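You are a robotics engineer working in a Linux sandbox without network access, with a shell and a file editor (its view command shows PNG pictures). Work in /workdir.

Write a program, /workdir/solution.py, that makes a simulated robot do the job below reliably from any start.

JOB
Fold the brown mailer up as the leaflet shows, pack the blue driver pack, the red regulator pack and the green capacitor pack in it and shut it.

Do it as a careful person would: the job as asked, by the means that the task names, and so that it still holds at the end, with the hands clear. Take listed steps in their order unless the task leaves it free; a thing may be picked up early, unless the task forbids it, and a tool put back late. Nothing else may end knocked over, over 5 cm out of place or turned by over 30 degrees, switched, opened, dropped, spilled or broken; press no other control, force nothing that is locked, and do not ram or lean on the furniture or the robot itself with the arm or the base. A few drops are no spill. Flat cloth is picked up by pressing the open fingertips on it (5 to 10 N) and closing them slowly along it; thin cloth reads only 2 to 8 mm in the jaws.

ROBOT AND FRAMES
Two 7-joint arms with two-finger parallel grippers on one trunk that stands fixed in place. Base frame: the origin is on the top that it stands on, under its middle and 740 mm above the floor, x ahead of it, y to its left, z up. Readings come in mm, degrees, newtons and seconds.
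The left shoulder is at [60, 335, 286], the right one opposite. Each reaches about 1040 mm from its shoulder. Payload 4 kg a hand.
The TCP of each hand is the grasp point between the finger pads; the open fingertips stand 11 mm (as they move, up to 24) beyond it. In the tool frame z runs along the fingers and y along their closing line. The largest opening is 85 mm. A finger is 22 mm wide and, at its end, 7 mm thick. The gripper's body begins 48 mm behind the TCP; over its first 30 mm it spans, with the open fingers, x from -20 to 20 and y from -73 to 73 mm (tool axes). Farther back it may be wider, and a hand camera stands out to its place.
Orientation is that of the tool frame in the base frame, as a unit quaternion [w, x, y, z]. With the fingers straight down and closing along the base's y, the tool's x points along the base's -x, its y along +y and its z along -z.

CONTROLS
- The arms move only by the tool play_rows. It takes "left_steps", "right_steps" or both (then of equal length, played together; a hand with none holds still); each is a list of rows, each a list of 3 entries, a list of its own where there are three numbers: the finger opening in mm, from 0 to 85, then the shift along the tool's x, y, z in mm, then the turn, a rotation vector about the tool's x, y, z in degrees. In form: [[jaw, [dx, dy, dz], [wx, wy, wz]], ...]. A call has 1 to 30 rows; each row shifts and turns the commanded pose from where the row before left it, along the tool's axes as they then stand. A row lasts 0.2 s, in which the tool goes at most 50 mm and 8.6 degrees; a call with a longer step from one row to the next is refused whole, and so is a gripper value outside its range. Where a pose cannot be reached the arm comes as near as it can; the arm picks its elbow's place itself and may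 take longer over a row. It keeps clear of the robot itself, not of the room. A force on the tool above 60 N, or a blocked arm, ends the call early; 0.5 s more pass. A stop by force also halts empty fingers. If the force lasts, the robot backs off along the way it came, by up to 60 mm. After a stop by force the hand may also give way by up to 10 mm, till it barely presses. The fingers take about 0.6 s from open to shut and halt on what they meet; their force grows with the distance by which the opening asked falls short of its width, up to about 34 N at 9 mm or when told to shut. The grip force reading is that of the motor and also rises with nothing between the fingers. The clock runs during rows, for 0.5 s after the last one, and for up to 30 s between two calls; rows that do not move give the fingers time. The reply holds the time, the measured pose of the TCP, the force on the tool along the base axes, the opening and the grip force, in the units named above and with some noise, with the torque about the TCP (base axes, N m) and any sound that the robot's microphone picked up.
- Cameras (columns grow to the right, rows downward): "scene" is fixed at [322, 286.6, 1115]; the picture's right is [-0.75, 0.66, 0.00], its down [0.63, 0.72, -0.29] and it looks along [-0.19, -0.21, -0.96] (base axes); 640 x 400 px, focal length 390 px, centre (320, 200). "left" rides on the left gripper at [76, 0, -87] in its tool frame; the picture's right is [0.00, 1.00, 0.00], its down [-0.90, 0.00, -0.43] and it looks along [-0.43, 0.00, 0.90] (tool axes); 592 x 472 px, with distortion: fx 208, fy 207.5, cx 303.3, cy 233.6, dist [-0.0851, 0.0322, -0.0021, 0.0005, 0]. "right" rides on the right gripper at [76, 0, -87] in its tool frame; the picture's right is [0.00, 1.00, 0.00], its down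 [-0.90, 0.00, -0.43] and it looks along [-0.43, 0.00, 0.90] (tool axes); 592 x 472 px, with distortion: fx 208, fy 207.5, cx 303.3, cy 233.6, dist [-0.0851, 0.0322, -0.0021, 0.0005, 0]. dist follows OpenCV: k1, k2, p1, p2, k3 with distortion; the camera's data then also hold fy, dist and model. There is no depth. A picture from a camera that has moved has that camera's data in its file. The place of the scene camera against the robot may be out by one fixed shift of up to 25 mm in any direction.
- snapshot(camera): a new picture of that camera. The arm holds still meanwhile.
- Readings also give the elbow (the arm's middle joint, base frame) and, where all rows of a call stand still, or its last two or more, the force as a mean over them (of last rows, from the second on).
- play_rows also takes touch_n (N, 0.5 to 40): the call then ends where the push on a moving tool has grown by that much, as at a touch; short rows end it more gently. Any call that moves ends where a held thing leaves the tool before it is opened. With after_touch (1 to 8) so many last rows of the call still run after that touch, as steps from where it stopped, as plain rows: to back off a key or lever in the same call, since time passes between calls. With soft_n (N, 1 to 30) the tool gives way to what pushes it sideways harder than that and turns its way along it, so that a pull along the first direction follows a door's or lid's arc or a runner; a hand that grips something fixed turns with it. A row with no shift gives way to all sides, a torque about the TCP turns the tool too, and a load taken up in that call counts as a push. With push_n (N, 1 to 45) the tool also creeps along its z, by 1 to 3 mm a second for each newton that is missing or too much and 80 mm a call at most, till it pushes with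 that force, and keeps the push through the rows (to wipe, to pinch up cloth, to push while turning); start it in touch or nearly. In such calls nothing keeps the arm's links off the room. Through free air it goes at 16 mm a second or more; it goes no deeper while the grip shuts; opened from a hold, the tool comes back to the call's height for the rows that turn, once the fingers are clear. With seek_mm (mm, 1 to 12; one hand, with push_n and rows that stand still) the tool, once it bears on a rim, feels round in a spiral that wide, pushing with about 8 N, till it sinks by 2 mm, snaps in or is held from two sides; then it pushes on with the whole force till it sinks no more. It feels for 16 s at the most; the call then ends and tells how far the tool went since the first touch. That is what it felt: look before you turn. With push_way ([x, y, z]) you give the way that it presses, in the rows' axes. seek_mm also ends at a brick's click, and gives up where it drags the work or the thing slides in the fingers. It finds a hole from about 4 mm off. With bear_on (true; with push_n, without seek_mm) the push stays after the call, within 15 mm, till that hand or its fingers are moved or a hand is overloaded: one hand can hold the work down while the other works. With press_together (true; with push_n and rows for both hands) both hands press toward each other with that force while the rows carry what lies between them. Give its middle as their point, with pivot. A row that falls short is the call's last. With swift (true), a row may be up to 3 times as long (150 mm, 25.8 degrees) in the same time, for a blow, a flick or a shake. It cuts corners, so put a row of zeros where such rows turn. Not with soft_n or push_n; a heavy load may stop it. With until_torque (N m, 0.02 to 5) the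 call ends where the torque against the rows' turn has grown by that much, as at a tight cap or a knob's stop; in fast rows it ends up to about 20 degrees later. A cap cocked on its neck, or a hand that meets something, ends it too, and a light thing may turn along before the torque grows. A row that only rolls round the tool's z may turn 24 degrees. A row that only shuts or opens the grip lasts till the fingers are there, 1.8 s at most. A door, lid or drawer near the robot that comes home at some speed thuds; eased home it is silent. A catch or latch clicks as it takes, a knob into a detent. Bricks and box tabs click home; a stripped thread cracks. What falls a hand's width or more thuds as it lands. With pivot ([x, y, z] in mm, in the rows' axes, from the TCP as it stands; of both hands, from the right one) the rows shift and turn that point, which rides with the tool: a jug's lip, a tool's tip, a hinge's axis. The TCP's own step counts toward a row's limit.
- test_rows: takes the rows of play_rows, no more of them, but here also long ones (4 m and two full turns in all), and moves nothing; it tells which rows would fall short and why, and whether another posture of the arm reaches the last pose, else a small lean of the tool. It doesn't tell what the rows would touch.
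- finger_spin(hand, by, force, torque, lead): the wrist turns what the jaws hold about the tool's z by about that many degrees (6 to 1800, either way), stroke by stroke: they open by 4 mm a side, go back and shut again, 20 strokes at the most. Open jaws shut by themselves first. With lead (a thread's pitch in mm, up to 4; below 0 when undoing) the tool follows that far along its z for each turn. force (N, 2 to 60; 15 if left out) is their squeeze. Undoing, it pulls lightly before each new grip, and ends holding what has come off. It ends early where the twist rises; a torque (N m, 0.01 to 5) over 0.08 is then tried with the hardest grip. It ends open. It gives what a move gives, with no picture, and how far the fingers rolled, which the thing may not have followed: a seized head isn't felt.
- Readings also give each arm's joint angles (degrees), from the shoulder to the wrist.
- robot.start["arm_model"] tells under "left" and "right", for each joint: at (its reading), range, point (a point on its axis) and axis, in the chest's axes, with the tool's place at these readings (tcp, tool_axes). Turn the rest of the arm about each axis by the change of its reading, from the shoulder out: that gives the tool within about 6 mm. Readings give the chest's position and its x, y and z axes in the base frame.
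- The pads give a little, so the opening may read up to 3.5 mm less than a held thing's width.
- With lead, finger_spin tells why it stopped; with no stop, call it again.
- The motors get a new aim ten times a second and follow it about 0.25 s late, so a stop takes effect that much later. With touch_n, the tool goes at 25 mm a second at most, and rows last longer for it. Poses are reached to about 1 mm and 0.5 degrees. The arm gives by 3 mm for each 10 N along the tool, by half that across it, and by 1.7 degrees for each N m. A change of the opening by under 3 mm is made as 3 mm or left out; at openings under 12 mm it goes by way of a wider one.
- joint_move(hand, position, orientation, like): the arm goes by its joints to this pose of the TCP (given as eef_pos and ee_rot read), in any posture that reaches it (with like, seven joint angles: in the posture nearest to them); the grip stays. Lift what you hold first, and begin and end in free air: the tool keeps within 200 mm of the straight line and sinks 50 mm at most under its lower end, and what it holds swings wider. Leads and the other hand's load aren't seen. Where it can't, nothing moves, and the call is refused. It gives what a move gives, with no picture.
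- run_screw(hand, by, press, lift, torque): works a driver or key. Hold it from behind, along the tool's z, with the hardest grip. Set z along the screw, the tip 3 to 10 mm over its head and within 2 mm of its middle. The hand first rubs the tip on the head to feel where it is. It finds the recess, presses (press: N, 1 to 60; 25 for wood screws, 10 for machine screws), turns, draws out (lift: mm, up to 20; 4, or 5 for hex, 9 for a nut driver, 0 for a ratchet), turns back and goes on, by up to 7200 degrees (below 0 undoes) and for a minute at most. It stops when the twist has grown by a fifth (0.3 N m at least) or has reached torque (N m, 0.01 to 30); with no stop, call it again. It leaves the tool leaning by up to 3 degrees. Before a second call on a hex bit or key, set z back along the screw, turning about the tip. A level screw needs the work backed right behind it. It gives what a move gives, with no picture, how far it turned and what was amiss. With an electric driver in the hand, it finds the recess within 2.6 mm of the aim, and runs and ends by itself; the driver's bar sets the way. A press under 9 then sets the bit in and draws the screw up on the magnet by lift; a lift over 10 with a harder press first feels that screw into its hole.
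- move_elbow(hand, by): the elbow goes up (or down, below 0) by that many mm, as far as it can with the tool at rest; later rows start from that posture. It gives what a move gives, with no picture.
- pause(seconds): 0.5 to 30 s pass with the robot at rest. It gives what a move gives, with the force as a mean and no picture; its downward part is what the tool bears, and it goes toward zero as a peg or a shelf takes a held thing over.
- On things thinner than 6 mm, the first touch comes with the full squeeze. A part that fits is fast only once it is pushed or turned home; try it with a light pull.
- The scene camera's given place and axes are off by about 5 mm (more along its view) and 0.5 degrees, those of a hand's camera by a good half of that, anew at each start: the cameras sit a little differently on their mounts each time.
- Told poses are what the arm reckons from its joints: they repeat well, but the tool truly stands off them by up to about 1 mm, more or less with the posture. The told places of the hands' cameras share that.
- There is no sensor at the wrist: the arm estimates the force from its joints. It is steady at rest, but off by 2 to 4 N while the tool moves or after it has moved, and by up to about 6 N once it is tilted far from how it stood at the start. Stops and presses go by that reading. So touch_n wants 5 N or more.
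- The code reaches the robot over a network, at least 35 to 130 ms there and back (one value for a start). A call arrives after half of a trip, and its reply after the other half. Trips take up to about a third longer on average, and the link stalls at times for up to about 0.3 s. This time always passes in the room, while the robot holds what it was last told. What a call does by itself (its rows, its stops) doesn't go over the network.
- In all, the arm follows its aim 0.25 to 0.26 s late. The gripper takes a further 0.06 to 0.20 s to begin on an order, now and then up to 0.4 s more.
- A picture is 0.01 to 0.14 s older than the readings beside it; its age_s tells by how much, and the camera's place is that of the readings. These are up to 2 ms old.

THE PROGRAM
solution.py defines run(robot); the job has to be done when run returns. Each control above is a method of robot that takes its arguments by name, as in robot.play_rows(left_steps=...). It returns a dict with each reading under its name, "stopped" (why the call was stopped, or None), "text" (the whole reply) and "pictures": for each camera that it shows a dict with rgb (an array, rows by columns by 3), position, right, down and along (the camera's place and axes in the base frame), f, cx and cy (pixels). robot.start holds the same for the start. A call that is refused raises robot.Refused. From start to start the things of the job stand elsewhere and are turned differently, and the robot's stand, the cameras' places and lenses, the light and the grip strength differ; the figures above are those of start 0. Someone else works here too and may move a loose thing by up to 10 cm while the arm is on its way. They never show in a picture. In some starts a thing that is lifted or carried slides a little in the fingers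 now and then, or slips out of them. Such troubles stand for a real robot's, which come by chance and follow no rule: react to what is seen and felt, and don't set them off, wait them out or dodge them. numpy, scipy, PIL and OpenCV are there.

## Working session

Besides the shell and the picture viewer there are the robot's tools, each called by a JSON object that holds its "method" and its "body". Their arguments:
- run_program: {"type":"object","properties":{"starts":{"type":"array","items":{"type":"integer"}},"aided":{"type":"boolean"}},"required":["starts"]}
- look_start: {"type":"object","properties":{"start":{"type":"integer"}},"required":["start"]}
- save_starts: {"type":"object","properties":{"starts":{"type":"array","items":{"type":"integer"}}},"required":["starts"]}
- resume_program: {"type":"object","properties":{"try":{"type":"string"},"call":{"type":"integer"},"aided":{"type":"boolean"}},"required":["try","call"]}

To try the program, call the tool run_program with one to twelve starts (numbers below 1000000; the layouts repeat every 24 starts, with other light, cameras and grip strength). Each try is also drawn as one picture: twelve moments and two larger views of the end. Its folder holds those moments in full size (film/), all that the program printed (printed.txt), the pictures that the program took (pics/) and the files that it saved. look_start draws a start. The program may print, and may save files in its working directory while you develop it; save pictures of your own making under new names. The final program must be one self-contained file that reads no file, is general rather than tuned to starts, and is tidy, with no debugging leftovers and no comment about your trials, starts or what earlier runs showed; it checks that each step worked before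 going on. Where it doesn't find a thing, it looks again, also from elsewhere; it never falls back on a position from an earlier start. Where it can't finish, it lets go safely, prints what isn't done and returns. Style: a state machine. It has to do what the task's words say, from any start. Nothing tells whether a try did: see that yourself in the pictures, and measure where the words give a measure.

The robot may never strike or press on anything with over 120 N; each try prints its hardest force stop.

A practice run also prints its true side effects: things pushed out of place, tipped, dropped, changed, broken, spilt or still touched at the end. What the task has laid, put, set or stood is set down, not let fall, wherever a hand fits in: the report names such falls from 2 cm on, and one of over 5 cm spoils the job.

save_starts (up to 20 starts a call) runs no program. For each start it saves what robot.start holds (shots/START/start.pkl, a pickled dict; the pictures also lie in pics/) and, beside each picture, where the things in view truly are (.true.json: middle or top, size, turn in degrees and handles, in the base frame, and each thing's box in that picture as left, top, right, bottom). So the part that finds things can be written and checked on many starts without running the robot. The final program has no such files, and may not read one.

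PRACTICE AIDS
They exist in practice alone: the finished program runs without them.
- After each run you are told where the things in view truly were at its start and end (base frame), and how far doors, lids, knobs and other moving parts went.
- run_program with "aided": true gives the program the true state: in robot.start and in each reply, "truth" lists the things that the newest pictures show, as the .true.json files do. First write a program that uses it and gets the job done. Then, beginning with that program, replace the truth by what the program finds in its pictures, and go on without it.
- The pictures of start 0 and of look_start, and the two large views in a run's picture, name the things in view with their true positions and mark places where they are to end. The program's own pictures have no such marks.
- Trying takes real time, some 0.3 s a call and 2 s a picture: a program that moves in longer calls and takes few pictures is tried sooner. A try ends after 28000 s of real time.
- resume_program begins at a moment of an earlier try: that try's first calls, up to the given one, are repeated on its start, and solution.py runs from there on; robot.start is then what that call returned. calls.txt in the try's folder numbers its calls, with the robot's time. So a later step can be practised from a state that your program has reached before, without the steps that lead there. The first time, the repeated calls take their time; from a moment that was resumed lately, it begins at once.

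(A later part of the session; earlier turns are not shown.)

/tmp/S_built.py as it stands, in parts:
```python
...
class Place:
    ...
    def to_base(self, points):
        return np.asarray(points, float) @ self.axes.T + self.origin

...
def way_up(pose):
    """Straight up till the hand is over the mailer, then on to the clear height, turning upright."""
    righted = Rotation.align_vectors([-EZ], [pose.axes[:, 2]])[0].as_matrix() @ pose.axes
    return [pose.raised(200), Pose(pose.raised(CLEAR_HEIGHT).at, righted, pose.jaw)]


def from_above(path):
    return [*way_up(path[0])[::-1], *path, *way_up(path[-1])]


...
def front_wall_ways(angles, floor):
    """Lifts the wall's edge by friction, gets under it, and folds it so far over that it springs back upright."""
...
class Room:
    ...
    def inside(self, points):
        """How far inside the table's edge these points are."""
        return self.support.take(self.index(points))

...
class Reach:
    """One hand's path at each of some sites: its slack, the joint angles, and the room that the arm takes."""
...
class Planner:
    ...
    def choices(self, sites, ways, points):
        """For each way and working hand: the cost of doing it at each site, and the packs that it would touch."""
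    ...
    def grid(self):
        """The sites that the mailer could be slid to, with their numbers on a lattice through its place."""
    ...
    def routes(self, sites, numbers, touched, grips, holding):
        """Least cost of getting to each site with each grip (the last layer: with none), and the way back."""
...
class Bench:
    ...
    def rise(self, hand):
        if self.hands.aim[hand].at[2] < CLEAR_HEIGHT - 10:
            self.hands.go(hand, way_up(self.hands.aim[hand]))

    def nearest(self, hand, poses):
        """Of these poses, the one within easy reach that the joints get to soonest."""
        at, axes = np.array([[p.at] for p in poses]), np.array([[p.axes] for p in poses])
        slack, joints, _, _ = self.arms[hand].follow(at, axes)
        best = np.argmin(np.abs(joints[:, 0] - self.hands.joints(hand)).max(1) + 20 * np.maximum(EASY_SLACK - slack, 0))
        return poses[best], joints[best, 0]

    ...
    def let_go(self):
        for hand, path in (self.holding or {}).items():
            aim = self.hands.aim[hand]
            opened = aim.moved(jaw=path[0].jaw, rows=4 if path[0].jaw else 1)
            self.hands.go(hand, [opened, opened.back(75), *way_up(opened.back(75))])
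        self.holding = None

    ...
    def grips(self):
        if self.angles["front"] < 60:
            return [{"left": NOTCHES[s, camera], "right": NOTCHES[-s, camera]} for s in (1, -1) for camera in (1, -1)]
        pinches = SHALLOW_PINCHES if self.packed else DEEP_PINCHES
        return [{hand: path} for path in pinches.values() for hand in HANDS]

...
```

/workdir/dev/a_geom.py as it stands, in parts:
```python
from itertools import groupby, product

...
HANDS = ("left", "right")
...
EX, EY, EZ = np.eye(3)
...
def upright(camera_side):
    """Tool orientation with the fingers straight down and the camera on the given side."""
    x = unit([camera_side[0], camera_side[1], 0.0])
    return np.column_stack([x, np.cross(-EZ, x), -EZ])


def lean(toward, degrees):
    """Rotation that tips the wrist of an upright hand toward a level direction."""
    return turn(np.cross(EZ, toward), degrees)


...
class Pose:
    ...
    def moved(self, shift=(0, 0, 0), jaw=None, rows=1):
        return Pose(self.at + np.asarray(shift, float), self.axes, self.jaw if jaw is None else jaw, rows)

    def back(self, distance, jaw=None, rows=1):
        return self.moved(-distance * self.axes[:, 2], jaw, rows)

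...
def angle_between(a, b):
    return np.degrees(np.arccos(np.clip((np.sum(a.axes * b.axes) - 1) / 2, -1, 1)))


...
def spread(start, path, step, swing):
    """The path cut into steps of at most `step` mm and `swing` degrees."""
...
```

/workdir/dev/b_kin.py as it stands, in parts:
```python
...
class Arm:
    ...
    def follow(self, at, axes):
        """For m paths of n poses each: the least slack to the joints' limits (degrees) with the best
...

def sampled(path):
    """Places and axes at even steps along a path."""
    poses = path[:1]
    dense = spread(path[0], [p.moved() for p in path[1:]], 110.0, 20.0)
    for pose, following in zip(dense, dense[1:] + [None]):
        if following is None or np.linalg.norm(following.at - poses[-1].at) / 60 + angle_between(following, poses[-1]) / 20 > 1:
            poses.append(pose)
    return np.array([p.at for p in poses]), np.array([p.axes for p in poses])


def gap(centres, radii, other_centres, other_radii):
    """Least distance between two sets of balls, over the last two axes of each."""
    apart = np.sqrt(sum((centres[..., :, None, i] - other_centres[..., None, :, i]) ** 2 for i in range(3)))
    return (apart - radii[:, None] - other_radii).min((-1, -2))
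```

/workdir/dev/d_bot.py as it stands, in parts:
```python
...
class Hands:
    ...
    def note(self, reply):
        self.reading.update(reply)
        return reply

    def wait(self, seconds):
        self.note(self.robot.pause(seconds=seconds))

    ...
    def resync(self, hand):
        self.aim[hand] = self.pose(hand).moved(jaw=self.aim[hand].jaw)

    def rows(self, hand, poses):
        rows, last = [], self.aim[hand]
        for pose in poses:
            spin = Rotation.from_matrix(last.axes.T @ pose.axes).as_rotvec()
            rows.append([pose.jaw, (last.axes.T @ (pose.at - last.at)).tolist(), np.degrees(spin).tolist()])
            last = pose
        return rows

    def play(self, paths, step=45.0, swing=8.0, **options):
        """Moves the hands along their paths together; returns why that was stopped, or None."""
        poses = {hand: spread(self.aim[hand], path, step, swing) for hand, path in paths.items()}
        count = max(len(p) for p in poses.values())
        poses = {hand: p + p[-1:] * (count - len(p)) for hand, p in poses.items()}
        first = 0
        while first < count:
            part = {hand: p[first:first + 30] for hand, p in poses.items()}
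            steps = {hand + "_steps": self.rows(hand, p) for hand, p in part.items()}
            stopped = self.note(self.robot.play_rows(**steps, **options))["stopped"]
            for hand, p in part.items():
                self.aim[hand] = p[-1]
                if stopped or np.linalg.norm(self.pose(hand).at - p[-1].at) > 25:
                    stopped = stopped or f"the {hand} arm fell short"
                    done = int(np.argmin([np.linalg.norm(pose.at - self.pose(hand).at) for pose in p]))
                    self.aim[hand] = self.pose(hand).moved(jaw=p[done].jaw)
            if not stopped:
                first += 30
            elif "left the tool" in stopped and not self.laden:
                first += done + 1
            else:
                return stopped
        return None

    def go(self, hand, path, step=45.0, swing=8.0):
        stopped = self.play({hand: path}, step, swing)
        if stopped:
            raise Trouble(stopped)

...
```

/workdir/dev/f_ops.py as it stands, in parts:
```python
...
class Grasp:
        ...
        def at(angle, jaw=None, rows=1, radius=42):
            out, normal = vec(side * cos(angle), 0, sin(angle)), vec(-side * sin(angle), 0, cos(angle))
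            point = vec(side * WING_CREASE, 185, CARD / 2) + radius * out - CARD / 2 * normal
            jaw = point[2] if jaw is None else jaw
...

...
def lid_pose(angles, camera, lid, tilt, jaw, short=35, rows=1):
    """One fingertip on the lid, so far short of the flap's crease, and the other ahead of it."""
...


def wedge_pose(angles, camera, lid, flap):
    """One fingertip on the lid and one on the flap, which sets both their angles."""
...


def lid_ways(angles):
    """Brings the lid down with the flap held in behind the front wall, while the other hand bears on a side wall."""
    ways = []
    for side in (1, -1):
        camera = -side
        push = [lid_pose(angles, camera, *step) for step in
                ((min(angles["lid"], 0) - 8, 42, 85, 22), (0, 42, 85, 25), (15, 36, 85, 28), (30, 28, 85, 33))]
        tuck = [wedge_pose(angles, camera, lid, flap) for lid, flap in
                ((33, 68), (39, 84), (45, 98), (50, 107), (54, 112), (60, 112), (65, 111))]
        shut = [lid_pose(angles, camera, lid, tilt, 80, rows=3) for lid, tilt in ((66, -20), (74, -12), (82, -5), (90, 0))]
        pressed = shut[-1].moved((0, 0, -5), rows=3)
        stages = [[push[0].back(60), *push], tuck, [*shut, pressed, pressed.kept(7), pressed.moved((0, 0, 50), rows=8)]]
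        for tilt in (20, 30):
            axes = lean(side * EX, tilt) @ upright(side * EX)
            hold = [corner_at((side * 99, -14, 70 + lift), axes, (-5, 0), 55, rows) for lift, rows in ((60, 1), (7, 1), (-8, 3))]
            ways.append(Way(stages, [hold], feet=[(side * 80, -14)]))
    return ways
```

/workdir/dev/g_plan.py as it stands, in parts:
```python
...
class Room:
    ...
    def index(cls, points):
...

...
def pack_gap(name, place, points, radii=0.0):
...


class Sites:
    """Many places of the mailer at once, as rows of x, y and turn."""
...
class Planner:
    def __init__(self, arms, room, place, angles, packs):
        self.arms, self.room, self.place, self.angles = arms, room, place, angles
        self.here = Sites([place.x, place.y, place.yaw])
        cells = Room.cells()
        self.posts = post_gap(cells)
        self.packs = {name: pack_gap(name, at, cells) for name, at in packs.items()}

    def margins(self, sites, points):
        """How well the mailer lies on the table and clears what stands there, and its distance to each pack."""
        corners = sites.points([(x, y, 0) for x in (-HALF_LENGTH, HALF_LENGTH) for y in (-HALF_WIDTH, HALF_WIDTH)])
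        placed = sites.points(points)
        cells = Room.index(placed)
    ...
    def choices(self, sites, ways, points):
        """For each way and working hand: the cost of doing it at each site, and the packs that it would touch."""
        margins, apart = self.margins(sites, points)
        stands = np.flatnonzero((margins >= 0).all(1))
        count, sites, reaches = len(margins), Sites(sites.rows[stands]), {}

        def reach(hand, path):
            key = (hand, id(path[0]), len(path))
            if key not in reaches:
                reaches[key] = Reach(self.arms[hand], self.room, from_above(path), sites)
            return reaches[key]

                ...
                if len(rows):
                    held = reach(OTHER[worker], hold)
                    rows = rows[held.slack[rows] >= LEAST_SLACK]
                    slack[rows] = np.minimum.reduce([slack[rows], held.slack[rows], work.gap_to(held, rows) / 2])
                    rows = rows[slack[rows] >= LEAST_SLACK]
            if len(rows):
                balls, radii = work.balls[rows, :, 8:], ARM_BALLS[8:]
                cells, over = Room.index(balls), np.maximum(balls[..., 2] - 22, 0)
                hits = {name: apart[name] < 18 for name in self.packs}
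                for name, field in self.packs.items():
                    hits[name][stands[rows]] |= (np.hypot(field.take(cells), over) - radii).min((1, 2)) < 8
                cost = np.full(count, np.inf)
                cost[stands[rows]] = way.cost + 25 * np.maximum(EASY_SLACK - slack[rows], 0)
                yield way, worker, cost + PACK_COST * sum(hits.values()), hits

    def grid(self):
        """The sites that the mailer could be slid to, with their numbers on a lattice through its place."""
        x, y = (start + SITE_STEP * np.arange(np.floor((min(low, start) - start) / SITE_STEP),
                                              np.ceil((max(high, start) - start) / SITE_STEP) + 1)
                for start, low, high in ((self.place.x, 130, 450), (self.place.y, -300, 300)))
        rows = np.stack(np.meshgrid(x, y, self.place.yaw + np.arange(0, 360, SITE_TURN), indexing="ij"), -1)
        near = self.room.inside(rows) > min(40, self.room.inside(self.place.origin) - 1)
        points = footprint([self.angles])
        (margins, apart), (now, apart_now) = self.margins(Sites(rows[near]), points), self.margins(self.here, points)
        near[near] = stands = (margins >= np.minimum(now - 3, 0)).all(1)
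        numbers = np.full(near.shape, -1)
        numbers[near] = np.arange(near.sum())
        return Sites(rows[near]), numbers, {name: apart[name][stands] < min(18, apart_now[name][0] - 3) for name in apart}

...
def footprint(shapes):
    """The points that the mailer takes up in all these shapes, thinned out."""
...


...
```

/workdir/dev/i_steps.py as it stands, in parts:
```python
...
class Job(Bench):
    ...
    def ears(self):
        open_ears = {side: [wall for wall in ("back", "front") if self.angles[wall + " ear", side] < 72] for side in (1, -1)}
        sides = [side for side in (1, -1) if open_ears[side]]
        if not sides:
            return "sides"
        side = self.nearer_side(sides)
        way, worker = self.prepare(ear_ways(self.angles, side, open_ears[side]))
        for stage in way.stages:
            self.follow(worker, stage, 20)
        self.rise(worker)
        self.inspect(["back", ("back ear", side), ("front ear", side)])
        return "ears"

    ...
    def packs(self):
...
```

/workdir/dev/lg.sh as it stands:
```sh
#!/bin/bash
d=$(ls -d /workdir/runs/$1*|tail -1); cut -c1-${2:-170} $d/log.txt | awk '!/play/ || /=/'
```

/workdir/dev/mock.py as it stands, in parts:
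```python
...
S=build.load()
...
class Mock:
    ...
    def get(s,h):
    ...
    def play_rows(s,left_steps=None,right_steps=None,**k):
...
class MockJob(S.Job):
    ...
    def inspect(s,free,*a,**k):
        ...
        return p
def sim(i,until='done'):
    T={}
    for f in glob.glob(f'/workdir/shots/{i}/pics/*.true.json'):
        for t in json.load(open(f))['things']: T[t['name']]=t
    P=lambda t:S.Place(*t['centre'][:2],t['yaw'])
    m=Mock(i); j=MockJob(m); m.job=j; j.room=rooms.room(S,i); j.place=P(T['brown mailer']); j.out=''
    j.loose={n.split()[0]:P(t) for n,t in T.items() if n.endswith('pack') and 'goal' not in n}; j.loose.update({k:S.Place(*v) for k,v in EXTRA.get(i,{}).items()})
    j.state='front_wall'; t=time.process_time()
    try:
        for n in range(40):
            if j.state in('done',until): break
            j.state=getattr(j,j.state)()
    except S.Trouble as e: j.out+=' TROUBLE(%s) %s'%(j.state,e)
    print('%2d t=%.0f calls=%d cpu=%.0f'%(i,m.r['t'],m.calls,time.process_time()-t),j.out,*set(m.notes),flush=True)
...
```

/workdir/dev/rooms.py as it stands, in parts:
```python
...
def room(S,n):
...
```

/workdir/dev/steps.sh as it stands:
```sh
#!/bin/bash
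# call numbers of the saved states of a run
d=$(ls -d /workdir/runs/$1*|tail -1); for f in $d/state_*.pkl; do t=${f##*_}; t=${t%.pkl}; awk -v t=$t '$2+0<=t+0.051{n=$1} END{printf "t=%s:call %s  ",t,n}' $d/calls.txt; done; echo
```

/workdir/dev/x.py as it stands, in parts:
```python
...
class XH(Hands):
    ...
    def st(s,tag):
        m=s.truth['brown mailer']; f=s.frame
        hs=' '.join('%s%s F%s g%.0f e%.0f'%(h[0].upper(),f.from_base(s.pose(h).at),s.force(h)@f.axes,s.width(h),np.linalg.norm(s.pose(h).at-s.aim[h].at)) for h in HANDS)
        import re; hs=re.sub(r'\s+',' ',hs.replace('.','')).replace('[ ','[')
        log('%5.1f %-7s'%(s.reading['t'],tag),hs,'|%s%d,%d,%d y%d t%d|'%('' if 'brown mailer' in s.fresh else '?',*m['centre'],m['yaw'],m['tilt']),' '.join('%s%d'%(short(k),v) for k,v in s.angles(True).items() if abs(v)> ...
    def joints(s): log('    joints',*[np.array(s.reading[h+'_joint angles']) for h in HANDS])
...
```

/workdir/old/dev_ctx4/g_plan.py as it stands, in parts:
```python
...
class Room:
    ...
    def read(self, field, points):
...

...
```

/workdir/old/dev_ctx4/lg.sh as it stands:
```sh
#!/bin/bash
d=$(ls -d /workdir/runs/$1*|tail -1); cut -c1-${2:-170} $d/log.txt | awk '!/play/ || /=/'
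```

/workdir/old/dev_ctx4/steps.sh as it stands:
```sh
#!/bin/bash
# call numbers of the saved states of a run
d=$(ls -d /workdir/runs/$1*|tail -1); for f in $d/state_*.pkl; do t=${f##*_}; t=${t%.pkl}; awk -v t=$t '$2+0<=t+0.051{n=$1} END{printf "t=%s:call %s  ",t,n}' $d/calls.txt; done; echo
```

{"method": "resume_program", "body": {"try": "041_start11", "call": 162, "aided": true}}

```text
start 11: the program ran to its end; ended at 844 s after 133 calls; force stops 1, the hardest at 62 N; side effects: spares box lid is still touched; spares box flap is still touched; picture: runs/042_start11/film.png
truly, at the start (base frame, mm): brown mailer middle [339.0, -232.0, 2.0], turned 74.0 degrees; blue driver pack middle [101.0, -596.0, 11.0], turned -9.0 degrees; brown mailer inside top [335.0, -231.0, 3.0], turned 74.0 degrees; red regulator pack middle [211.0, 110.0, 11.0], turned -47.0 degrees; green capacitor pack middle [168.0, -468.0, 11.0], turned 17.0 degrees; brown mailer right front ear middle [459.0, -139.0, 2.0], turned to -0.0 degrees (shut 90.0, open 0.0); brown mailer left front ear middle [394.0, -373.0, 2.0], turned to -0.0 degrees (shut 90.0, open 0.0); brown mailer left inner wall middle [284.0, -429.0, 2.0], turned to 0.0 degrees (shut 90.0, open 0.0); brown mailer right inner wall middle [394.0, -34.0, 2.0], turned to 0.0 degrees (shut 90.0, open 0.0); brown mailer right wall top middle [384.0, -69.0, 2.0], turned to 0.0 degrees (shut 90.0, open 0.0); brown mailer left wall top middle [294.0, -394.0, 2.0], turned to 0.0 degrees (shut 90.0, open 0.0); brown mailer right outer wall middle [374.0, -104.0, 2.0], turned to -0.0 degrees (shut 90.0, open 0.0); brown mailer left outer wall middle [304.0, -359.0, 2.0], turned to -0.0 degrees (shut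 90.0, open 0.0); brown mailer front wall middle [428.0, -256.0, 2.0], turned to 0.0 degrees (shut 90.0, open 0.0); brown mailer left back ear middle [219.0, -324.0, 2.0], turned to 0.0 degrees (shut 90.0, open 0.0); brown mailer right back ear middle [284.0, -90.0, 2.0], turned to 0.0 degrees (shut 90.0, open 0.0)
truly, at the end (base frame, mm): brown mailer middle [377.0, -185.0, 1.0], turned 166.0 degrees; blue driver pack middle [382.0, -174.0, 36.0], turned 166.0 degrees; brown mailer inside top [376.0, -189.0, 3.0], turned 166.0 degrees; red regulator pack middle [412.0, -189.0, 14.0], turned 77.0 degrees; green capacitor pack middle [355.0, -174.0, 14.0], turned 77.0 degrees; brown mailer tuck flap middle [392.0, -121.0, 123.0], turned to 52.1 degrees (shut 90.0, open 0.0); brown mailer right wall top middle [284.0, -163.0, 69.0], turned to 82.1 degrees (shut 90.0, open 0.0); brown mailer right lid wing middle [293.0, -160.0, 80.0], turned to 90.2 degrees (shut 90.0, open 0.0); brown mailer right outer wall middle [281.0, -162.0, 35.0], turned to 89.6 degrees (shut 90.0, open 0.0); brown mailer lid middle [374.0, -195.0, 101.0], turned to 55.0 degrees (shut 90.0, open 0.0); brown mailer front wall middle [391.0, -127.0, 35.0], turned to 89.5 degrees (shut 90.0, open 0.0); brown mailer left lid wing middle [462.0, -201.0, 80.0], turned to 89.5 degrees (shut 90.0, open 0.0); brown mailer left wall top middle [469.0, -207.0, 69.0], turned to 81.4 degrees (shut 90.0, open 0.0); brown mailer left front ear middle [477.0, -175.0, 34.0], turned to 89.5 degrees (shut 90.0, open 0.0); brown mailer left inner wall middle [466.0, -206.0, 37.0], turned to 97.9 degrees (shut 90.0, open 0.0); brown mailer back wall middle [363.0, -242.0, 35.0], turned to 91.1 degrees (shut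 90.0, open 0.0)
truly, parts that move: brown mailer right front ear turns from 90 (shut) to 0 (open) degrees: -0 at the start, -0 to 90 on the way, 90 at the end; brown mailer left front ear turns from 90 (shut) to 0 (open) degrees: -0 at the start, -0 to 89.7 on the way, 89.5 at the end; brown mailer left inner wall turns from 90 (shut) to 0 (open) degrees: 0 at the start, 0 to 98.8 on the way, 97.9 at the end; brown mailer right inner wall turns from 90 (shut) to 0 (open) degrees: 0 at the start, 0 to 97.9 on the way, 97.3 at the end; brown mailer right wall top turns from 90 (shut) to 0 (open) degrees: 0 at the start, 0 to 99.3 on the way, 82.1 at the end; brown mailer left wall top turns from 90 (shut) to 0 (open) degrees: 0 at the start, 0 to 99.1 on the way, 81.4 at the end; brown mailer right outer wall turns from 90 (shut) to 0 (open) degrees: -0 at the start, -0 to 90.4 on the way, 89.6 at the end; brown mailer left outer wall turns from 90 (shut) to 0 (open) degrees: -0 at the start, -0 to 90.1 on the way, 89.7 at the end
```

```bash
cd /workdir; dev/lg.sh 042 200; dev/steps.sh 042; cat runs/042*/printed.txt | tail; sort -n tmp/mock.txt
```

```text
resume /workdir/runs/041_start11/state_0554.2.pkl 554.2
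554.2 == packs  |342,-227,2 y113 t0| F=89 B=90 L=-13 T=1 fe-=90 be-=90 o-=90 t-=80 i-=99 w-=1 fe+=90 be+=90 o+=90 t+=81 i+=98 tab[90.2  1.6] tab[-90.3   1.7]
   plan 2s: ('way 0 by right', [], [])
597.8 == packs  |342,-227,2 y113 t0| F=89 B=90 L=-13 T=1 fe-=90 be-=90 o-=90 t-=80 i-=99 w-=1 fe+=90 be+=90 o+=90 t+=81 i+=98 tab[90.2  1.6] tab[-90.3   1.7]
   plan 0s: ('way 0 by right', [], [])
   stopped 626: stopped in row 6 (right hand): the force on the tool changed by as much as was asked; the commanded pose now lies on the row's line, as far along as t
630.0 == packs  |342,-227,2 y113 t0| F=89 B=90 L=-13 T=1 fe-=90 be-=90 o-=90 t-=80 i-=99 w-=1 fe+=90 be+=90 o+=90 t+=81 i+=98 tab[90.2  1.6] tab[-90.3   1.7]
630.0 == flap  |342,-227,2 y113 t0| F=89 B=90 L=-13 T=1 fe-=90 be-=90 o-=90 t-=80 i-=99 w-=1 fe+=90 be+=90 o+=90 t+=81 i+=98 tab[90.2  1.6] tab[-90.3   1.7]
   plan 2s: ('way 6 by left', [(['right'], '(362.0, -247.0, 90.5 deg)')], [])
657.2 play L[75 35 169] F[1 -2 3] g3 R[-52 -59 75] F[0 -0 3] g3 |363,-247,2 y91 t0| B=89 L=-11 T=115
664.0 play L[75 43 208] F[-2 -2 -1] g35 R[-52 -60 75] F[-0 -0 3] g3 |363,-247,2 y91 t0| L=-12 T=67
668.7 == flap  |363,-247,2 y91 t0| F=89 B=90 L=-12 T=67 fe-=90 be-=90 o-=90 t-=81 i-=99 w-=1 fe+=90 be+=90 o+=90 t+=82 i+=98 tab[90.2  1.6] tab[-90.3   1.7]
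668.7 == wings  |363,-247,2 y91 t0| F=89 B=90 L=-12 T=67 fe-=90 be-=90 o-=90 t-=81 i-=99 w-=1 fe+=90 be+=90 o+=90 t+=82 i+=98 tab[90.2  1.6] tab[-90.3   1.7]
   plan 2s: ('way 3 by right', [(['right'], '(363.0, -207.0, 91.0 deg)')], [])
698.5 play L[54 -60 74] F[0 0 0] g3 R[-150 110 118] F[1 -0 -1] g60 |366,-207,2 y91 t0| L=-11 w-=3
699.3 play L[54 -60 74] F[-0 -1 -1] g3 R[-149 96 121] F[-0 -1 -1] g60 |367,-206,2 y92 t1| F=90 B=91 L=-7 w-=9
700.1 play L[54 -61 74] F[1 -1 -1] g3 R[-142 84 124] F[-1 0 0] g60 |367,-206,4 y91 t2| F=91 L=-4 w-=17
700.9 play L[54 -61 74] F[2 -1 -0] g3 R[-132 75 125] F[-2 1 -2] g60 |366,-206,4 y91 t3| L=-3 w-=34
701.6 play L[54 -60 74] F[3 -1 -1] g3 R[-118 68 126] F[-2 -1 -2] g60 |365,-206,5 y90 t3| L=-5 w-=64
702.6 play L[54 -60 74] F[3 -1 -1] g3 R[-103 61 128] F[-2 0 -2] g60 |365,-206,5 y90 t3| L=-6 w-=98
703.6 play L[54 -60 74] F[3 -0 -1] g3 R[-95 58 130] F[-2 -2 -2] g49 |365,-205,4 y90 t1| L=-8 w-=115
704.6 play L[54 -60 74] F[2 0 -1] g3 R[-86 59 130] F[-1 -2 -2] g38 |365,-206,2 y90 t0| F=89 L=-11 w-=129
705.6 play L[54 -60 74] F[2 0 -1] g3 R[-79 61 130] F[-4 -3 -1] g26 |366,-205,2 y90 t0| L=-13 w-=142
706.8 play L[54 -60 74] F[2 -1 -1] g3 R[-76 64 130] F[-1 -3 -2] g21 |366,-205,2 y90 t0| w-=152
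715.6 play L[53 -60 74] F[-0 0 -1] g3 R[-86 59 131] F[2 -2 -0] g38 |366,-206,2 y91 t0| L=-14 w-=127
716.6 play L[54 -60 74] F[1 -1 -0] g3 R[-94 58 130] F[-1 -1 -1] g48 |366,-206,2 y91 t0| B=90 w-=112
717.6 play L[54 -60 74] F[0 -1 -0] g3 R[-103 60 128] F[1 -1 1] g60 |366,-206,2 y91 t0| w-=98
718.5 play L[54 -60 74] F[0 -0 -0] g3 R[-121 70 126] F[1 -1 -0] g60 |366,-206,2 y91 t0| w-=90
722.7 == wings  |366,-206,2 y91 t0| F=89 B=90 L=-13 T=66 fe-=90 be-=90 o-=90 t-=81 i-=98 w-=90 fe+=90 be+=90 o+=90 t+=82 i+=98 tab[90.2  1.6] tab[-90.3   1.7]
   plan 3s: ('way 3 by left', [(['left'], '(366.0, -206.0, 83.5 deg)'), (['right'], '(366.0, -206.0, 428.5 deg)')], [])
760.8 play L[150 111 117] F[-1 1 -0] g60 R[-54 -59 75] F[2 -2 2] g3 |368,-207,2 y69 t0| L=-11 w+=2
761.6 play L[149 97 121] F[0 1 0] g60 R[-54 -60 75] F[1 -4 1] g3 |369,-207,2 y69 t1| F=90 B=91 L=-7 w+=10
762.4 play L[142 85 123] F[2 2 -0] g60 R[-55 -60 75] F[0 -4 1] g3 |369,-207,3 y69 t1| L=-5 w+=20
763.2 play L[132 74 125] F[3 0 0] g60 R[-55 -60 76] F[-2 -2 4] g3 |368,-207,4 y69 t2| F=91 w+=40
764.0 play L[118 69 127] F[3 -0 -1] g60 R[-55 -59 76] F[-3 -2 3] g3 |367,-207,4 y69 t2| L=-7 w+=70
765.0 play L[104 62 128] F[3 1 -0] g60 R[-55 -60 76] F[-3 -3 4] g3 |368,-207,4 y69 t2| w+=98
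766.0 play L[95 58 131] F[3 -0 0] g48 R[-54 -59 75] F[-2 -1 4] g3 |367,-207,3 y69 t1| L=-9 w+=117
767.0 play L[86 59 131] F[3 -2 0] g38 R[-54 -59 75] F[-1 -0 3] g3 |367,-207,2 y69 t0| F=90 L=-11 w+=129
768.0 play L[79 62 131] F[2 -2 1] g27 R[-54 -59 75] F[-1 0 5] g3 |367,-207,2 y70 t0| L=-13 w+=144
769.0 play L[77 64 131] F[2 -2 1] g21 R[-55 -59 75] F[-1 -1 3] g3 |367,-207,2 y69 t0| w+=152
777.8 play L[86 59 131] F[-1 -1 0] g38 R[-54 -59 75] F[1 -1 4] g3 |368,-207,2 y69 t0| w+=128
778.8 play L[95 58 130] F[-1 -1 1] g48 R[-54 -59 75] F[0 -2 2] g3 |368,-207,2 y69 t0| L=-14 w+=113
779.8 play L[103 61 129] F[-1 -2 1] g60 R[-54 -59 75] F[-1 -2 0] g3 |368,-207,2 y69 t0| w+=99
780.8 play L[121 70 127] F[-1 -2 1] g60 R[-54 -59 75] F[0 -2 2] g3 |368,-206,2 y69 t0| B=90 w+=91
785.0 == wings  |368,-207,2 y69 t0| F=89 B=90 L=-13 T=66 fe-=90 be-=90 o-=90 t-=81 i-=98 w-=90 fe+=90 be+=90 o+=90 t+=82 i+=98 w+=90 tab[90.2  1.6] tab[-90.3   1.7]
785.0 == lid  |368,-207,2 y69 t0| F=89 B=90 L=-13 T=66 fe-=90 be-=90 o-=90 t-=81 i-=98 w-=90 fe+=90 be+=90 o+=90 t+=82 i+=98 w+=90 tab[90.2  1.6] tab[-90.3   1.7]
   plan 3s: ('way 0 by right', [(['right'], '(368.0, -187.0, 166.5 deg)')], [])
816.2 play L[111 -12 86] F[3 -2 13] g56 |368,-186,2 y167 t0| o+=90 tab[90.2  1.4]
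830.2 play L[110 -12 86] F[3 -1 13] g56 R[-1 -13 170] F[-3 2 2] g85 |368,-186,2 y167 t0| B=91 L=27
831.4 play L[110 -12 85] F[3 -1 12] g56 R[0 -6 165] F[1 0 2] g63 |370,-183,2 y169 t0| L=28 T=73
832.6 play L[110 -12 85] F[3 -1 12] g56 R[-0 -16 156] F[-2 -1 3] g56 |370,-183,2 y169 t0| L=34 T=88
   stopped 834: stopped in row 3 (right hand): the held thing left the tool; the commanded pose is now the measured one
834.3 play L[110 -12 86] F[3 0 3] g56 R[-0 -24 146] F[-0 -2 4] g51 |370,-183,2 y169 t0| L=40 T=100
   stopped 836: stopped in row 3 (right hand): the held thing left the tool; the commanded pose is now the measured one
835.7 play L[110 -12 86] F[3 1 3] g55 R[-1 -30 136] F[-2 -3 4] g46 |371,-183,2 y169 t0| L=46 T=109
836.9 play L[110 -12 86] F[3 0 1] g55 R[-0 -34 130] F[-0 -3 6] g44 |370,-183,2 y169 t0| L=50 T=112 o+=90 tab[90.2  1.5]
838.1 play L[110 -12 87] F[2 0 1] g55 R[0 -40 119] F[-0 -3 5] g44 |369,-185,2 y168 t0| L=57 T=111
839.3 play L[110 -12 87] F[2 0 1] g55 R[0 -44 110] F[1 -3 4] g45 |369,-185,2 y168 t0| L=62 T=110
840.5 play L[110 -12 87] F[2 -0 1] g55 R[0 -54 102] F[0 2 5] g85 |370,-184,2 y168 t0| L=59 T=60
841.7 play L[110 -12 87] F[2 -0 0] g55 R[0 -56 103] F[3 2 19] g87 |370,-184,2 y168 t0| L=60 T=52
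842.9 play L[110 -12 86] F[2 -0 -0] g55 R[-8 -63 106] F[8 7 42] g89 |378,-179,2 y167 t0| T=47
   stopped 844: stopped in row 3 (right hand): the force on the tool passed its limit at 62 N (the readings are from after the stop); the commanded pose is now the me
844.3 play L[110 -12 86] F[2 -0 -0] g55 R[-7 -52 113] F[4 3 14] g87 |375,-185,2 y166 t0| L=56 T=52
TROUBLE stopped in row 3 (right hand): the force on the tool passed its limit at 62 N (the readings are from after the stop); the commanded pose is now the measured one
844.3 at L[110 -12 86] F[2 -0 -0] g55 R[-7 -52 113] F[4 3 14] g87 |375,-185,2 y166 t0| 
844.3 == end lid  |375,-185,2 y166 t0| F=90 B=90 L=56 T=52 fe-=90 be-=90 o-=90 t-=81 i-=98 w-=90 fe+=90 be+=90 o+=90 t+=82 i+=97 w+=90 tab[90.2  1.5] tab[-90.3   1.6]
t=0554.2:call 162  t=0597.8:call 176  t=0630.0:call 191  t=0668.7:call 205  t=0722.7:call 237  t=0785.0:call 271  t=0844.3:call 295  
 0 t=956 calls=387 cpu=28  fr:l2 ba:l1*1(201,98,-26) ea:l0*1(201,98,34)H[b>120,570] ea:r0*1(221,-122,131) si:r1 si:l2*1(261,-302,86) pa:l0*1(261,-202,94)[g>0,-180][g>0,-180][g>0,-180][g>0,-180][g>0,-180][g>0,-180][g>0,-180][g>0,-180][g>0,-180][g>0,-180][g>0,-180][g>0,-180][g>0,-180][g>0,-180][g>0,-180][g>0,-180][g>0,-180][g>0,-180][g>0,-180][g>0,-180][g>0,-180][g>0,-180][g>0,-180][g>0,-180][g>0,-180][g>0,-180][g>0,-180][g>0,-180][g>0,-180]
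 1 t=536 calls=147 cpu=15 H[r>0,-510] fr:r2*1(293,-169,10) ba:r6*1(233,-89,-147) ea:r0*1(233,-109,146) ea:l0*2(393,-289,130) si:r0*1(253,-89,123) si:r1*1(293,-109,-57) pa:r1*1(293,-109,-102)J pa:r0 TROUBLE(packs) the blue pack cannot be moved
 2 t=0 calls=0 cpu=1  TROUBLE(front_wall) no place was found where the arms can do this
 3 t=588 calls=163 cpu=13  fr:l1 ba:r5*1(300,-90,-177) ea:r1*1(300,-110,153) ea:l0*2(360,-110,78) si:l1 si:r0*1(360,-110,86) pa:r0 pa:r0H pa:r0 fl:l6 wi:l3*1(360,-190,70) wi:r3*1(360,-190,93) li:r0*1(340,-190,168)
 4 t=0 calls=0 cpu=1  TROUBLE(front_wall) no place was found where the arms can do this
 5 t=573 calls=173 cpu=16  fr:r1 ba:r6*1(340,-168,170) ea:r0*1(340,-168,140) ea:l0*2(340,-168,80) si:l1 si:r0*1(340,-168,88) pa:r0 pa:r0[b>120,-600] pa:r0 fl:l6 wi:l9*1(360,-168,65) wi:r3*1(380,-168,88) li:r0*1(360,-168,170)
 6 t=824 calls=362 cpu=30  fr:r1 ba:l1*1(314,-44,-8) ea:r1*1(294,-44,-45) ea:r0*1(314,-4,112) si:r0 si:l0*1(314,-24,82)J[r>270,420][r>270,420][r>270,420][r>270,420][r>270,420][r>270,420][r>270,420][r>270,420][r>270,420][r>270,420][r>270,420][r>270,420][r>270,420][r>270,420][r>270,420][r>270,420][r>270,420][r>270,420][r>270,420][r>270,420][r>270,420][r>270,420][r>270,420][r>270,420][r>270,420][r>270,420][r>270,420][r>270,420][r>270,420][r>270,420]
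 7 t=576 calls=165 cpu=13  fr:r1 ba:l1*1(312,-30,-16) ea:r1*1(292,-10,-38) ea:r0*1(292,-50,112) si:r0 si:l0*1(332,-50,82) pa:r0 pa:r0H pa:r0 fl:r15*1(312,-50,112) wi:r3 wi:l3*1(312,50,52) li:l2*1(312,-30,-1)
 8 t=674 calls=194 cpu=11  fr:r3 ba:l1*1(237,60,-32) ea:l0*1(257,80,20) ea:l0*3(277,300,-115) si:l0 si:l0*2(257,140,50) pa:l0J pa:r0J[b>0,540] pa:l0H fl:l5*1(257,120,65) wi:l11 wi:l10*2(217,120,20) li:l2*1(257,-80,-2)
 9 t=580 calls=168 cpu=14  fr:r1 ba:l1*1(323,-55,-5) ea:r1*1(303,-55,-42) ea:r0*1(323,5,115) si:r0 si:l1*1(323,5,78) pa:l0 pa:r0H pa:r0 fl:r15*1(323,5,115) wi:r3 wi:l3*1(323,-15,62) li:l2*1(323,-15,2)
10 t=0 calls=0 cpu=1  TROUBLE(front_wall) no place was found where the arms can do this
11 t=597 calls=171 cpu=17  fr:r1 ba:l1*1(359,-252,-1) ea:r0*1(359,-232,-54) ea:l1*1(399,-212,-84) si:r0*1(379,-212,-76) si:r0*1(359,-192,82) pa:r0 pa:r0 pa:r0 fl:l6 wi:l9*1(359,-192,66) wi:r3*1(359,-192,89) li:r0*1(359,-192,164)
12 t=577 calls=166 cpu=13  fr:r3 ba:l1*1(300,22,-10) ea:r1*1(300,-18,-40) ea:r0*1(320,22,110) si:r0 si:l0*1(320,22,88) pa:l0 pa:r0H pa:l0 fl:l4*1(320,2,66) wi:l4 wi:r3*1(320,2,110) li:l2*1(320,-38,-2)
13 t=566 calls=164 cpu=13  fr:r3 ba:l1*1(309,43,-8) ea:l0*1(309,83,30) ea:r0*2(349,103,104) si:r1 si:l0*1(349,103,82) pa:l0 pa:l0 pa:l0 fl:l3*1(349,63,74) wi:l9 wi:r3*1(329,63,112) li:l2*1(329,23,-0)
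14 t=349 calls=102 cpu=8  fr:l0 ba:l1*1(324,-44,-11) ea:r1*1(324,-44,-41) ea:r0*1(324,-44,109) si:r0 si:l0*1(324,-44,86) pa:l0J TROUBLE(packs) the green pack cannot be moved
15 t=550 calls=167 cpu=18  fr:r1 ba:l1*1(346,-155,-2) ea:r0*1(326,-155,-40) ea:r0*1(266,-95,118) si:r0*1(266,-95,126) si:l0*1(306,-95,80) pa:l0 pa:r0 pa:r0 fl:l3*1(366,-95,73) wi:l9*1(366,-95,66) wi:r3*1(386,-95,96) li:r0*1(366,-115,170)
16 t=626 calls=182 cpu=11  fr:l0 ba:l1*1(265,9,-21) ea:l0*1(245,89,24) ea:r0*1(285,-51,114) si:r0 si:l0*1(305,-51,84) pa:l0J[g>30,-450] pa:r0J pa:r0 fl:r16*1(285,-71,114) wi:r4 wi:l3*1(265,69,54) li:l2*1(265,-91,-6)
17 t=572 calls=166 cpu=17  fr:r2 ba:r5*1(308,-1,-178) ea:l0*1(308,-1,-148) ea:r0*2(408,39,-80) si:r0*1(348,-161,-66) si:l1*1(388,19,-118) pa:l0 pa:r0 pa:r2H fl:l15 wi:l6*1(388,19,-110) wi:r3 li:r0*1(348,19,-178)
18 t=0 calls=0 cpu=1  TROUBLE(front_wall) no place was found where the arms can do this
19 t=564 calls=165 cpu=13  fr:l2 ba:l1*1(259,18,-12) ea:l0*1(259,78,18) ea:r0*2(339,78,108) si:r1 si:l0*1(339,78,86) pa:l0 pa:l0 pa:r0 fl:l3*1(339,38,70) wi:l3 wi:r3*1(339,-2,108) li:l2*1(319,-22,3)
20 t=605 calls=181 cpu=13  fr:r2 ba:r2*1(251,-34,-134) ea:l0*1(251,-14,-142) ea:l1*1(291,46,68) si:l0 si:r0*1(291,46,98) pa:l0HJ[g>180,480] pa:l0 pa:r0 fl:l3*1(291,86,68) wi:l9 wi:l10*2(231,126,23) li:l2*1(271,-54,0) SLACK
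21 t=603 calls=166 cpu=21  fr:r1 ba:l1*1(369,-119,-12) ea:r0*1(349,-119,-42) ea:l0*1(429,-119,-88) si:r0*1(429,-119,-65) si:l0*1(429,101,-118) pa:r0 pa:r0 pa:r1 fl:r3*1(429,101,-88) wi:r0 wi:l6 li:l2*1(409,101,2)
22 t=777 calls=219 cpu=13  fr:r1[b>0,-540] ba:r5*1(216,-93,-149) ea:r1*1(216,-113,144) ea:l0*1(216,67,24) si:l1*1(216,107,46) si:r1*1(256,307,98)[r>0,150] pa:l0J[g>180,-480] pa:r0*1(256,207,84) pa:r3J fl:r18*1(256,307,98) wi:r3*1(236,-133,114) wi:l3*1(216,107,54) li:r1*1(216,127,-172)
23 t=0 calls=0 cpu=1  TROUBLE(front_wall) no place was found where the arms can do this
```

```bash
cd /workdir && python3 - <<'E'
p='dev/b_kin.py'; s=open(p).read()
a=s.index("def sampled(path):"); b=s.index("def gap(")
s=s[:a]+'''def sampled(path):
    """Places and axes along a path, at fairly even steps and at its lowest and most leaning."""
    poses, dense = path[:1], spread(path[0], [p.moved() for p in path[1:]], 110.0, 20.0)
    marked = [min(dense, key=lambda p: p.at[2]), max(dense, key=lambda p: p.axes[2, 2]), dense[-1]]
    for pose in dense:
        if pose in marked or np.linalg.norm(pose.at - poses[-1].at) / 40 + angle_between(pose, poses[-1]) / 12 > 1:
            poses.append(pose)
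    return np.array([p.at for p in poses]), np.array([p.axes for p in poses])


'''+s[b:]
open(p,'w').write(s)

p='dev/g_plan.py'; s=open(p).read()
s=s.replace('''        self.packs = {name: pack_gap(name, at, cells) for name, at in packs.items()}
''','''        self.packs = {name: pack_gap(name, at, cells) for name, at in packs.items()}
        self.points = footprint([angles])
        margins, apart = self.margins(self.here, self.points)
        self.allowed = np.minimum(margins - 3, 0)
        self.nearest = {name: min(18, apart[name][0] - 3) for name in apart}
''')
s=s.replace("np.flatnonzero((margins >= 0).all(1))","np.flatnonzero((margins >= self.allowed).all(1))")
s=s.replace("hits = {name: apart[name] < 18 for name in self.packs}","hits = {name: apart[name] < self.nearest[name] for name in self.packs}")
s=s.replace('''        points = footprint([self.angles])
        (margins, apart), (now, apart_now) = self.margins(Sites(rows[near]), points), self.margins(self.here, points)
        near[near] = stands = (margins >= np.minimum(now - 3, 0)).all(1)
''','''        margins, apart = self.margins(Sites(rows[near]), self.points)
        near[near] = stands = (margins >= self.allowed).all(1)
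''').replace("< min(18, apart_now[name][0] - 3) for","< self.nearest[name] for")
open(p,'w').write(s)

p='dev/d_bot.py'; s=open(p).read()
a=s.index("    def play(self"); b=s.index("    def go(self")
s=s[:a]+'''    def play(self, paths, step=45.0, swing=8.0, **options):
        """Moves the hands along their paths together; returns why that was stopped, or None. Card
        that slips off the fingertips stops a call too: then the rest of the path is taken up again."""
        poses = {hand: spread(self.aim[hand], path, step, swing) for hand, path in paths.items()}
        count = max(len(p) for p in poses.values())
        poses = {hand: p + p[-1:] * (count - len(p)) for hand, p in poses.items()}
        while count:
            part = {hand: p[:30] for hand, p in poses.items()}
            steps = {hand + "_steps": self.rows(hand, p) for hand, p in part.items()}
            stopped = self.note(self.robot.play_rows(**steps, **options))["stopped"]
            row = re.search(r"row (\\d+)", stopped or "")
            done = min(int(row[1]) if row else 30, count)
            self.aim.update({hand: p[done - 1] for hand, p in part.items()})
            short = [hand for hand in part if np.linalg.norm(self.pose(hand).at - self.aim[hand].at) > 25]
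            if stopped or short:
                rest = {hand: poses.get(hand, [])[done:] or [self.aim[hand]] for hand in HANDS}
                for hand in HANDS:
                    self.resync(hand)
                if "left the tool" in (stopped or "") and not self.laden:
                    return self.play(rest, step, swing, **options)
                return stopped or f"the {short[0]} arm fell short"
            poses, count = {hand: p[done:] for hand, p in poses.items()}, count - done
        return None

'''+s[b:]
open(p,'w').write(s)
p='dev/a_geom.py'; s=open(p).read()
s=s.replace("from itertools import","import re\nfrom itertools import")
open(p,'w').write(s)

p='dev/f_ops.py'; s=open(p).read()
a=s.index("        tuck = [wedge_pose"); b=s.index("        for tilt in (20, 30):\n            axes = lean(side * EX, tilt) @ upright(side * EX)")
s=s[:a]+'''        tuck = [wedge_pose(angles, camera, lid, flap) for lid, flap in
                ((33, 68), (39, 84), (45, 98), (50, 107), (54, 112), (60, 112), (67, 112))]
        shut = [lid_pose(angles, camera, lid, tilt, tuck[-1].jaw, rows=3) for lid, tilt in ((73, -23), (78, -13), (84, -4), (90, 0))]
        stages = [[push[0].back(60), *push], tuck, [*shut, shut[-1].moved((0, 0, -7), rows=3)]]
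'''+s[b:]
s=s.replace("((60, 1), (7, 1), (-8, 3))]","((60, 1), (7, 1), (-12, 3))]")
open(p,'w').write(s)
p='dev/i_steps.py'; s=open(p).read()
s=s.replace('''        for stage in way.stages:
            self.follow(worker, stage)
        self.rise(worker)
        self.let_go()
        self.inspect(["lid", "flap"])''','''        push, tuck, shut = way.stages
        self.follow(worker, push)
        self.follow(worker, tuck)
        self.hands.play({worker: self.place.poses(shut)}, touch_n=14)
        self.hands.wait(7)
        self.hands.go(worker, [self.hands.aim[worker].moved((0, 0, 50), rows=8)])
        self.rise(worker)
        self.let_go()
        self.inspect(["lid", "flap"])''')
open(p,'w').write(s)
E
grep -h "stopped" runs/04[012]*/log.txt | cut -c1-200 | sort | uniq | head; time python3 dev/mock.py 0 2 4 6 10 14 18 23
```

```text
   stopped 400: stopped in row 6 (right hand): the held thing left the tool; the commanded pose is now the measured one
   stopped 550: stopped in row 6 (right hand): the force on the tool changed by as much as was asked; the commanded pose now lies on the row's line, as far along as t
   stopped 626: stopped in row 6 (right hand): the force on the tool changed by as much as was asked; the commanded pose now lies on the row's line, as far along as t
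   stopped 834: stopped in row 3 (right hand): the held thing left the tool; the commanded pose is now the measured one
   stopped 836: stopped in row 3 (right hand): the held thing left the tool; the commanded pose is now the measured one
   stopped 844: stopped in row 3 (right hand): the force on the tool passed its limit at 62 N (the readings are from after the stop); the commanded pose is now the me
TROUBLE stopped in row 3 (right hand): the force on the tool passed its limit at 62 N (the readings are from after the stop); the commanded pose is now the measured one
 2 t=0 calls=0 cpu=1  TROUBLE(front_wall) no place was found where the arms can do this
 4 t=0 calls=0 cpu=1  TROUBLE(front_wall) no place was found where the arms can do this
 0 t=479 calls=135 cpu=9  fr:l2 ba:l1*1(201,98,-34) ea:l0*1(201,98,34)H[b>150,600] ea:r0*1(221,-122,131) si:r1 si:l2*1(261,-302,86) pa:l0*1(261,-202,94)[g>60,-120] TROUBLE(packs) the green pack cannot be moved
10 t=0 calls=0 cpu=1  TROUBLE(front_wall) no place was found where the arms can do this
14 t=349 calls=102 cpu=9  fr:l0 ba:l1*1(324,-44,-11) ea:r1*1(324,-44,-41) ea:r0*1(324,-44,109) si:r0 si:l0*1(324,-44,86) pa:l0J TROUBLE(packs) the green pack cannot be moved
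 6 t=590 calls=179 cpu=18  fr:r1 ba:l1*1(314,-44,-8) ea:r1*1(294,-44,-45) ea:r0*1(314,-4,112) si:r0 si:l0*1(314,-24,82)J[r>330,420] pa:l0 pa:r0 pa:r0 fl:l3*1(334,-4,68) wi:l3*1(334,-64,68) wi:r3*1(334,-64,112) li:l2*1(314,-44,0)
23 t=631 calls=185 cpu=18  fr:l3[r>300,480] ba:l1*1(212,66,-34) ea:l0*1(252,66,19) ea:r0*2(312,166,102) si:r1*1(312,66,102) si:l0*1(312,66,79) pa:l0 pa:l0 pa:r0 fl:l3*1(292,46,64) wi:l3 wi:r3*1(292,-14,116) li:r0*1(272,106,-168)
18 t=571 calls=165 cpu=22  fr:l3 ba:l1*1(270,30,-10) ea:l0*1(270,70,20) ea:r0*1(370,170,96) si:r1*1(370,170,103) si:l0*1(370,170,73) pa:l1H pa:l0 pa:l0 fl:r18*1(370,170,96) wi:r3*1(370,170,110) wi:l9*1(370,150,80) li:l2*1(350,150,6)
real	0m47.420s
user	1m15.577s
sys	0m3.433s
```

```bash
cd /workdir && python3 - <<'E'
p='dev/d_bot.py'; s=open(p).read()
a=s.index("            if stopped or short:"); b=s.index("            poses, count = {hand: p[done:]")
s=s[:a]+'''            if stopped or short:
                aims = dict(self.aim)
                for hand in HANDS:
                    self.resync(hand)
                if self.laden or "left the tool" not in (stopped or ""):
                    return stopped or f"the {short[0]} arm fell short"
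                for hand in HANDS:
                    if hand not in paths and np.linalg.norm(aims[hand].at - self.aim[hand].at) > 2:
                        self.go(hand, [aims[hand]])
                return self.play({hand: p[done:] or p[-1:] for hand, p in poses.items()}, step, swing, **options)
'''+s[b:]
open(p,'w').write(s)
p='dev/mock.py'; s=open(p).read()
s=s.replace("def sim(i,until='done'):","def setup(i):").replace("    j.state='front_wall'; t=time","    return m,j\ndef sim(i,until='done'):\n    m,j=setup(i); j.state='front_wall'; t=time")
open(p,'w').write(s)
E
cat > tmp/c3.py <<'E'
import sys; sys.path.insert(0,'/workdir/dev')
from mock import *
np.set_printoptions(precision=0,suppress=True,linewidth=200)
for i in (2,4,10):
    m,j=setup(i); P=S.Planner(j.arms,j.room,j.place,j.angles,j.loose); print(i,j.place,P.allowed)
    ways=S.front_wall_ways(j.angles,-1); pts=S.footprint([{**j.angles,'front':a} for a in(20,90,150)])
    print(' margins',P.margins(P.here,pts)[0])
    for h in S.HANDS: print(' work',h,[S.Reach(j.arms[h],j.room,S.from_above(w.work),P.here).slack for w in ways[::2]],'hold',[S.Reach(j.arms[h],j.room,S.from_above(w.holds[0]),P.here).slack for w in ways], 'notch',[S.Reach(j.arms[h],j.room,[S.way_up(n[0])[-1],n[-1]],P.here).slack for n in S.NOTCHES.values()])
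    sites,numbers,touched=P.grid(); reached,before,usable=P.routes(sites,numbers,touched,j.grips(),None)
    print(' sites',len(sites.rows),'reached',np.isfinite(reached[-1]).sum(),'feasible',[(np.isfinite(c).sum(),np.isfinite(c+reached[-1]).sum()) for _,_,c,_ in P.choices(sites,ways,pts)])
    print(' feet',j.room.inside(j.place.to_base([(0,0,0),(10,30,0),(0,-30,0)])))
E
python3 tmp/c3.py
```

```text
2 (151.0, -6.0, -104.0 deg) [[ 0. -3.  0.]]
 margins [[155.   0. -31.]]
 work left [array([-32.], dtype=float32), array([-44.], dtype=float32)] hold [array([38.], dtype=float32), array([19.], dtype=float32), array([30.], dtype=float32), array([5.], dtype=float32)] notch [array([24.], dtype=float32), array([24.], dtype=float32), array([-16.], dtype=float32), array([-15.], dtype=float32)]
 work right [array([-32.], dtype=float32), array([-44.], dtype=float32)] hold [array([3.], dtype=float32), array([-26.], dtype=float32), array([34.], dtype=float32), array([30.], dtype=float32)] notch [array([6.], dtype=float32), array([6.], dtype=float32), array([-16.], dtype=float32), array([-15.], dtype=float32)]
 sites 8389 reached 1 feasible [(np.int64(116), np.int64(0)), (np.int64(336), np.int64(0)), (np.int64(193), np.int64(0)), (np.int64(699), np.int64(0)), (np.int64(115), np.int64(0)), (np.int64(462), np.int64(0)), (np.int64(328), np.int64(0)), (np.int64(169), np.int64(0))]
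 feet [215. 245. 185.]
4 (197.0, 367.0, -100.0 deg) [[ 0. -3.  0.]]
 margins [[190.   0. -55.]]
 work left [array([-70.], dtype=float32), array([-70.], dtype=float32)] hold [array([3.], dtype=float32), array([-17.], dtype=float32), array([5.], dtype=float32), array([13.], dtype=float32)] notch [array([11.], dtype=float32), array([11.], dtype=float32), array([-21.], dtype=float32), array([-23.], dtype=float32)]
 work right [array([-10.], dtype=float32), array([-10.], dtype=float32)] hold [array([-10.], dtype=float32), array([-10.], dtype=float32), array([-10.], dtype=float32), array([-11.], dtype=float32)] notch [array([11.], dtype=float32), array([12.], dtype=float32), array([-10.], dtype=float32), array([-10.], dtype=float32)]
 sites 8851 reached 1 feasible [(np.int64(526), np.int64(0)), (np.int64(86), np.int64(0)), (np.int64(227), np.int64(0)), (np.int64(492), np.int64(0)), (np.int64(346), np.int64(0)), (np.int64(54), np.int64(0)), (np.int64(915), np.int64(0)), (np.int64(241), np.int64(0))]
 feet [245. 275. 215.]
10 (180.0, 61.0, 97.0 deg) [[  0. -18.   0.]]
 margins [[135. -15.  89.]]
 work left [array([37.], dtype=float32), array([35.], dtype=float32)] hold [array([4.], dtype=float32), array([-47.], dtype=float32), array([0.], dtype=float32), array([13.], dtype=float32)] notch [array([-28.], dtype=float32), array([-28.], dtype=float32), array([-6.], dtype=float32), array([-14.], dtype=float32)]
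 work right [array([27.], dtype=float32), array([24.], dtype=float32)] hold [array([-6.], dtype=float32), array([8.], dtype=float32), array([-30.], dtype=float32), array([1.], dtype=float32)] notch [array([-17.], dtype=float32), array([-23.], dtype=float32), array([3.], dtype=float32), array([5.], dtype=float32)]
 sites 13248 reached 1 feasible [(np.int64(792), np.int64(0)), (np.int64(232), np.int64(0)), (np.int64(401), np.int64(0)), (np.int64(1110), np.int64(0)), (np.int64(236), np.int64(0)), (np.int64(784), np.int64(0)), (np.int64(1120), np.int64(0)), (np.int64(394), np.int64(0))]
 feet [185. 215. 155.]
```

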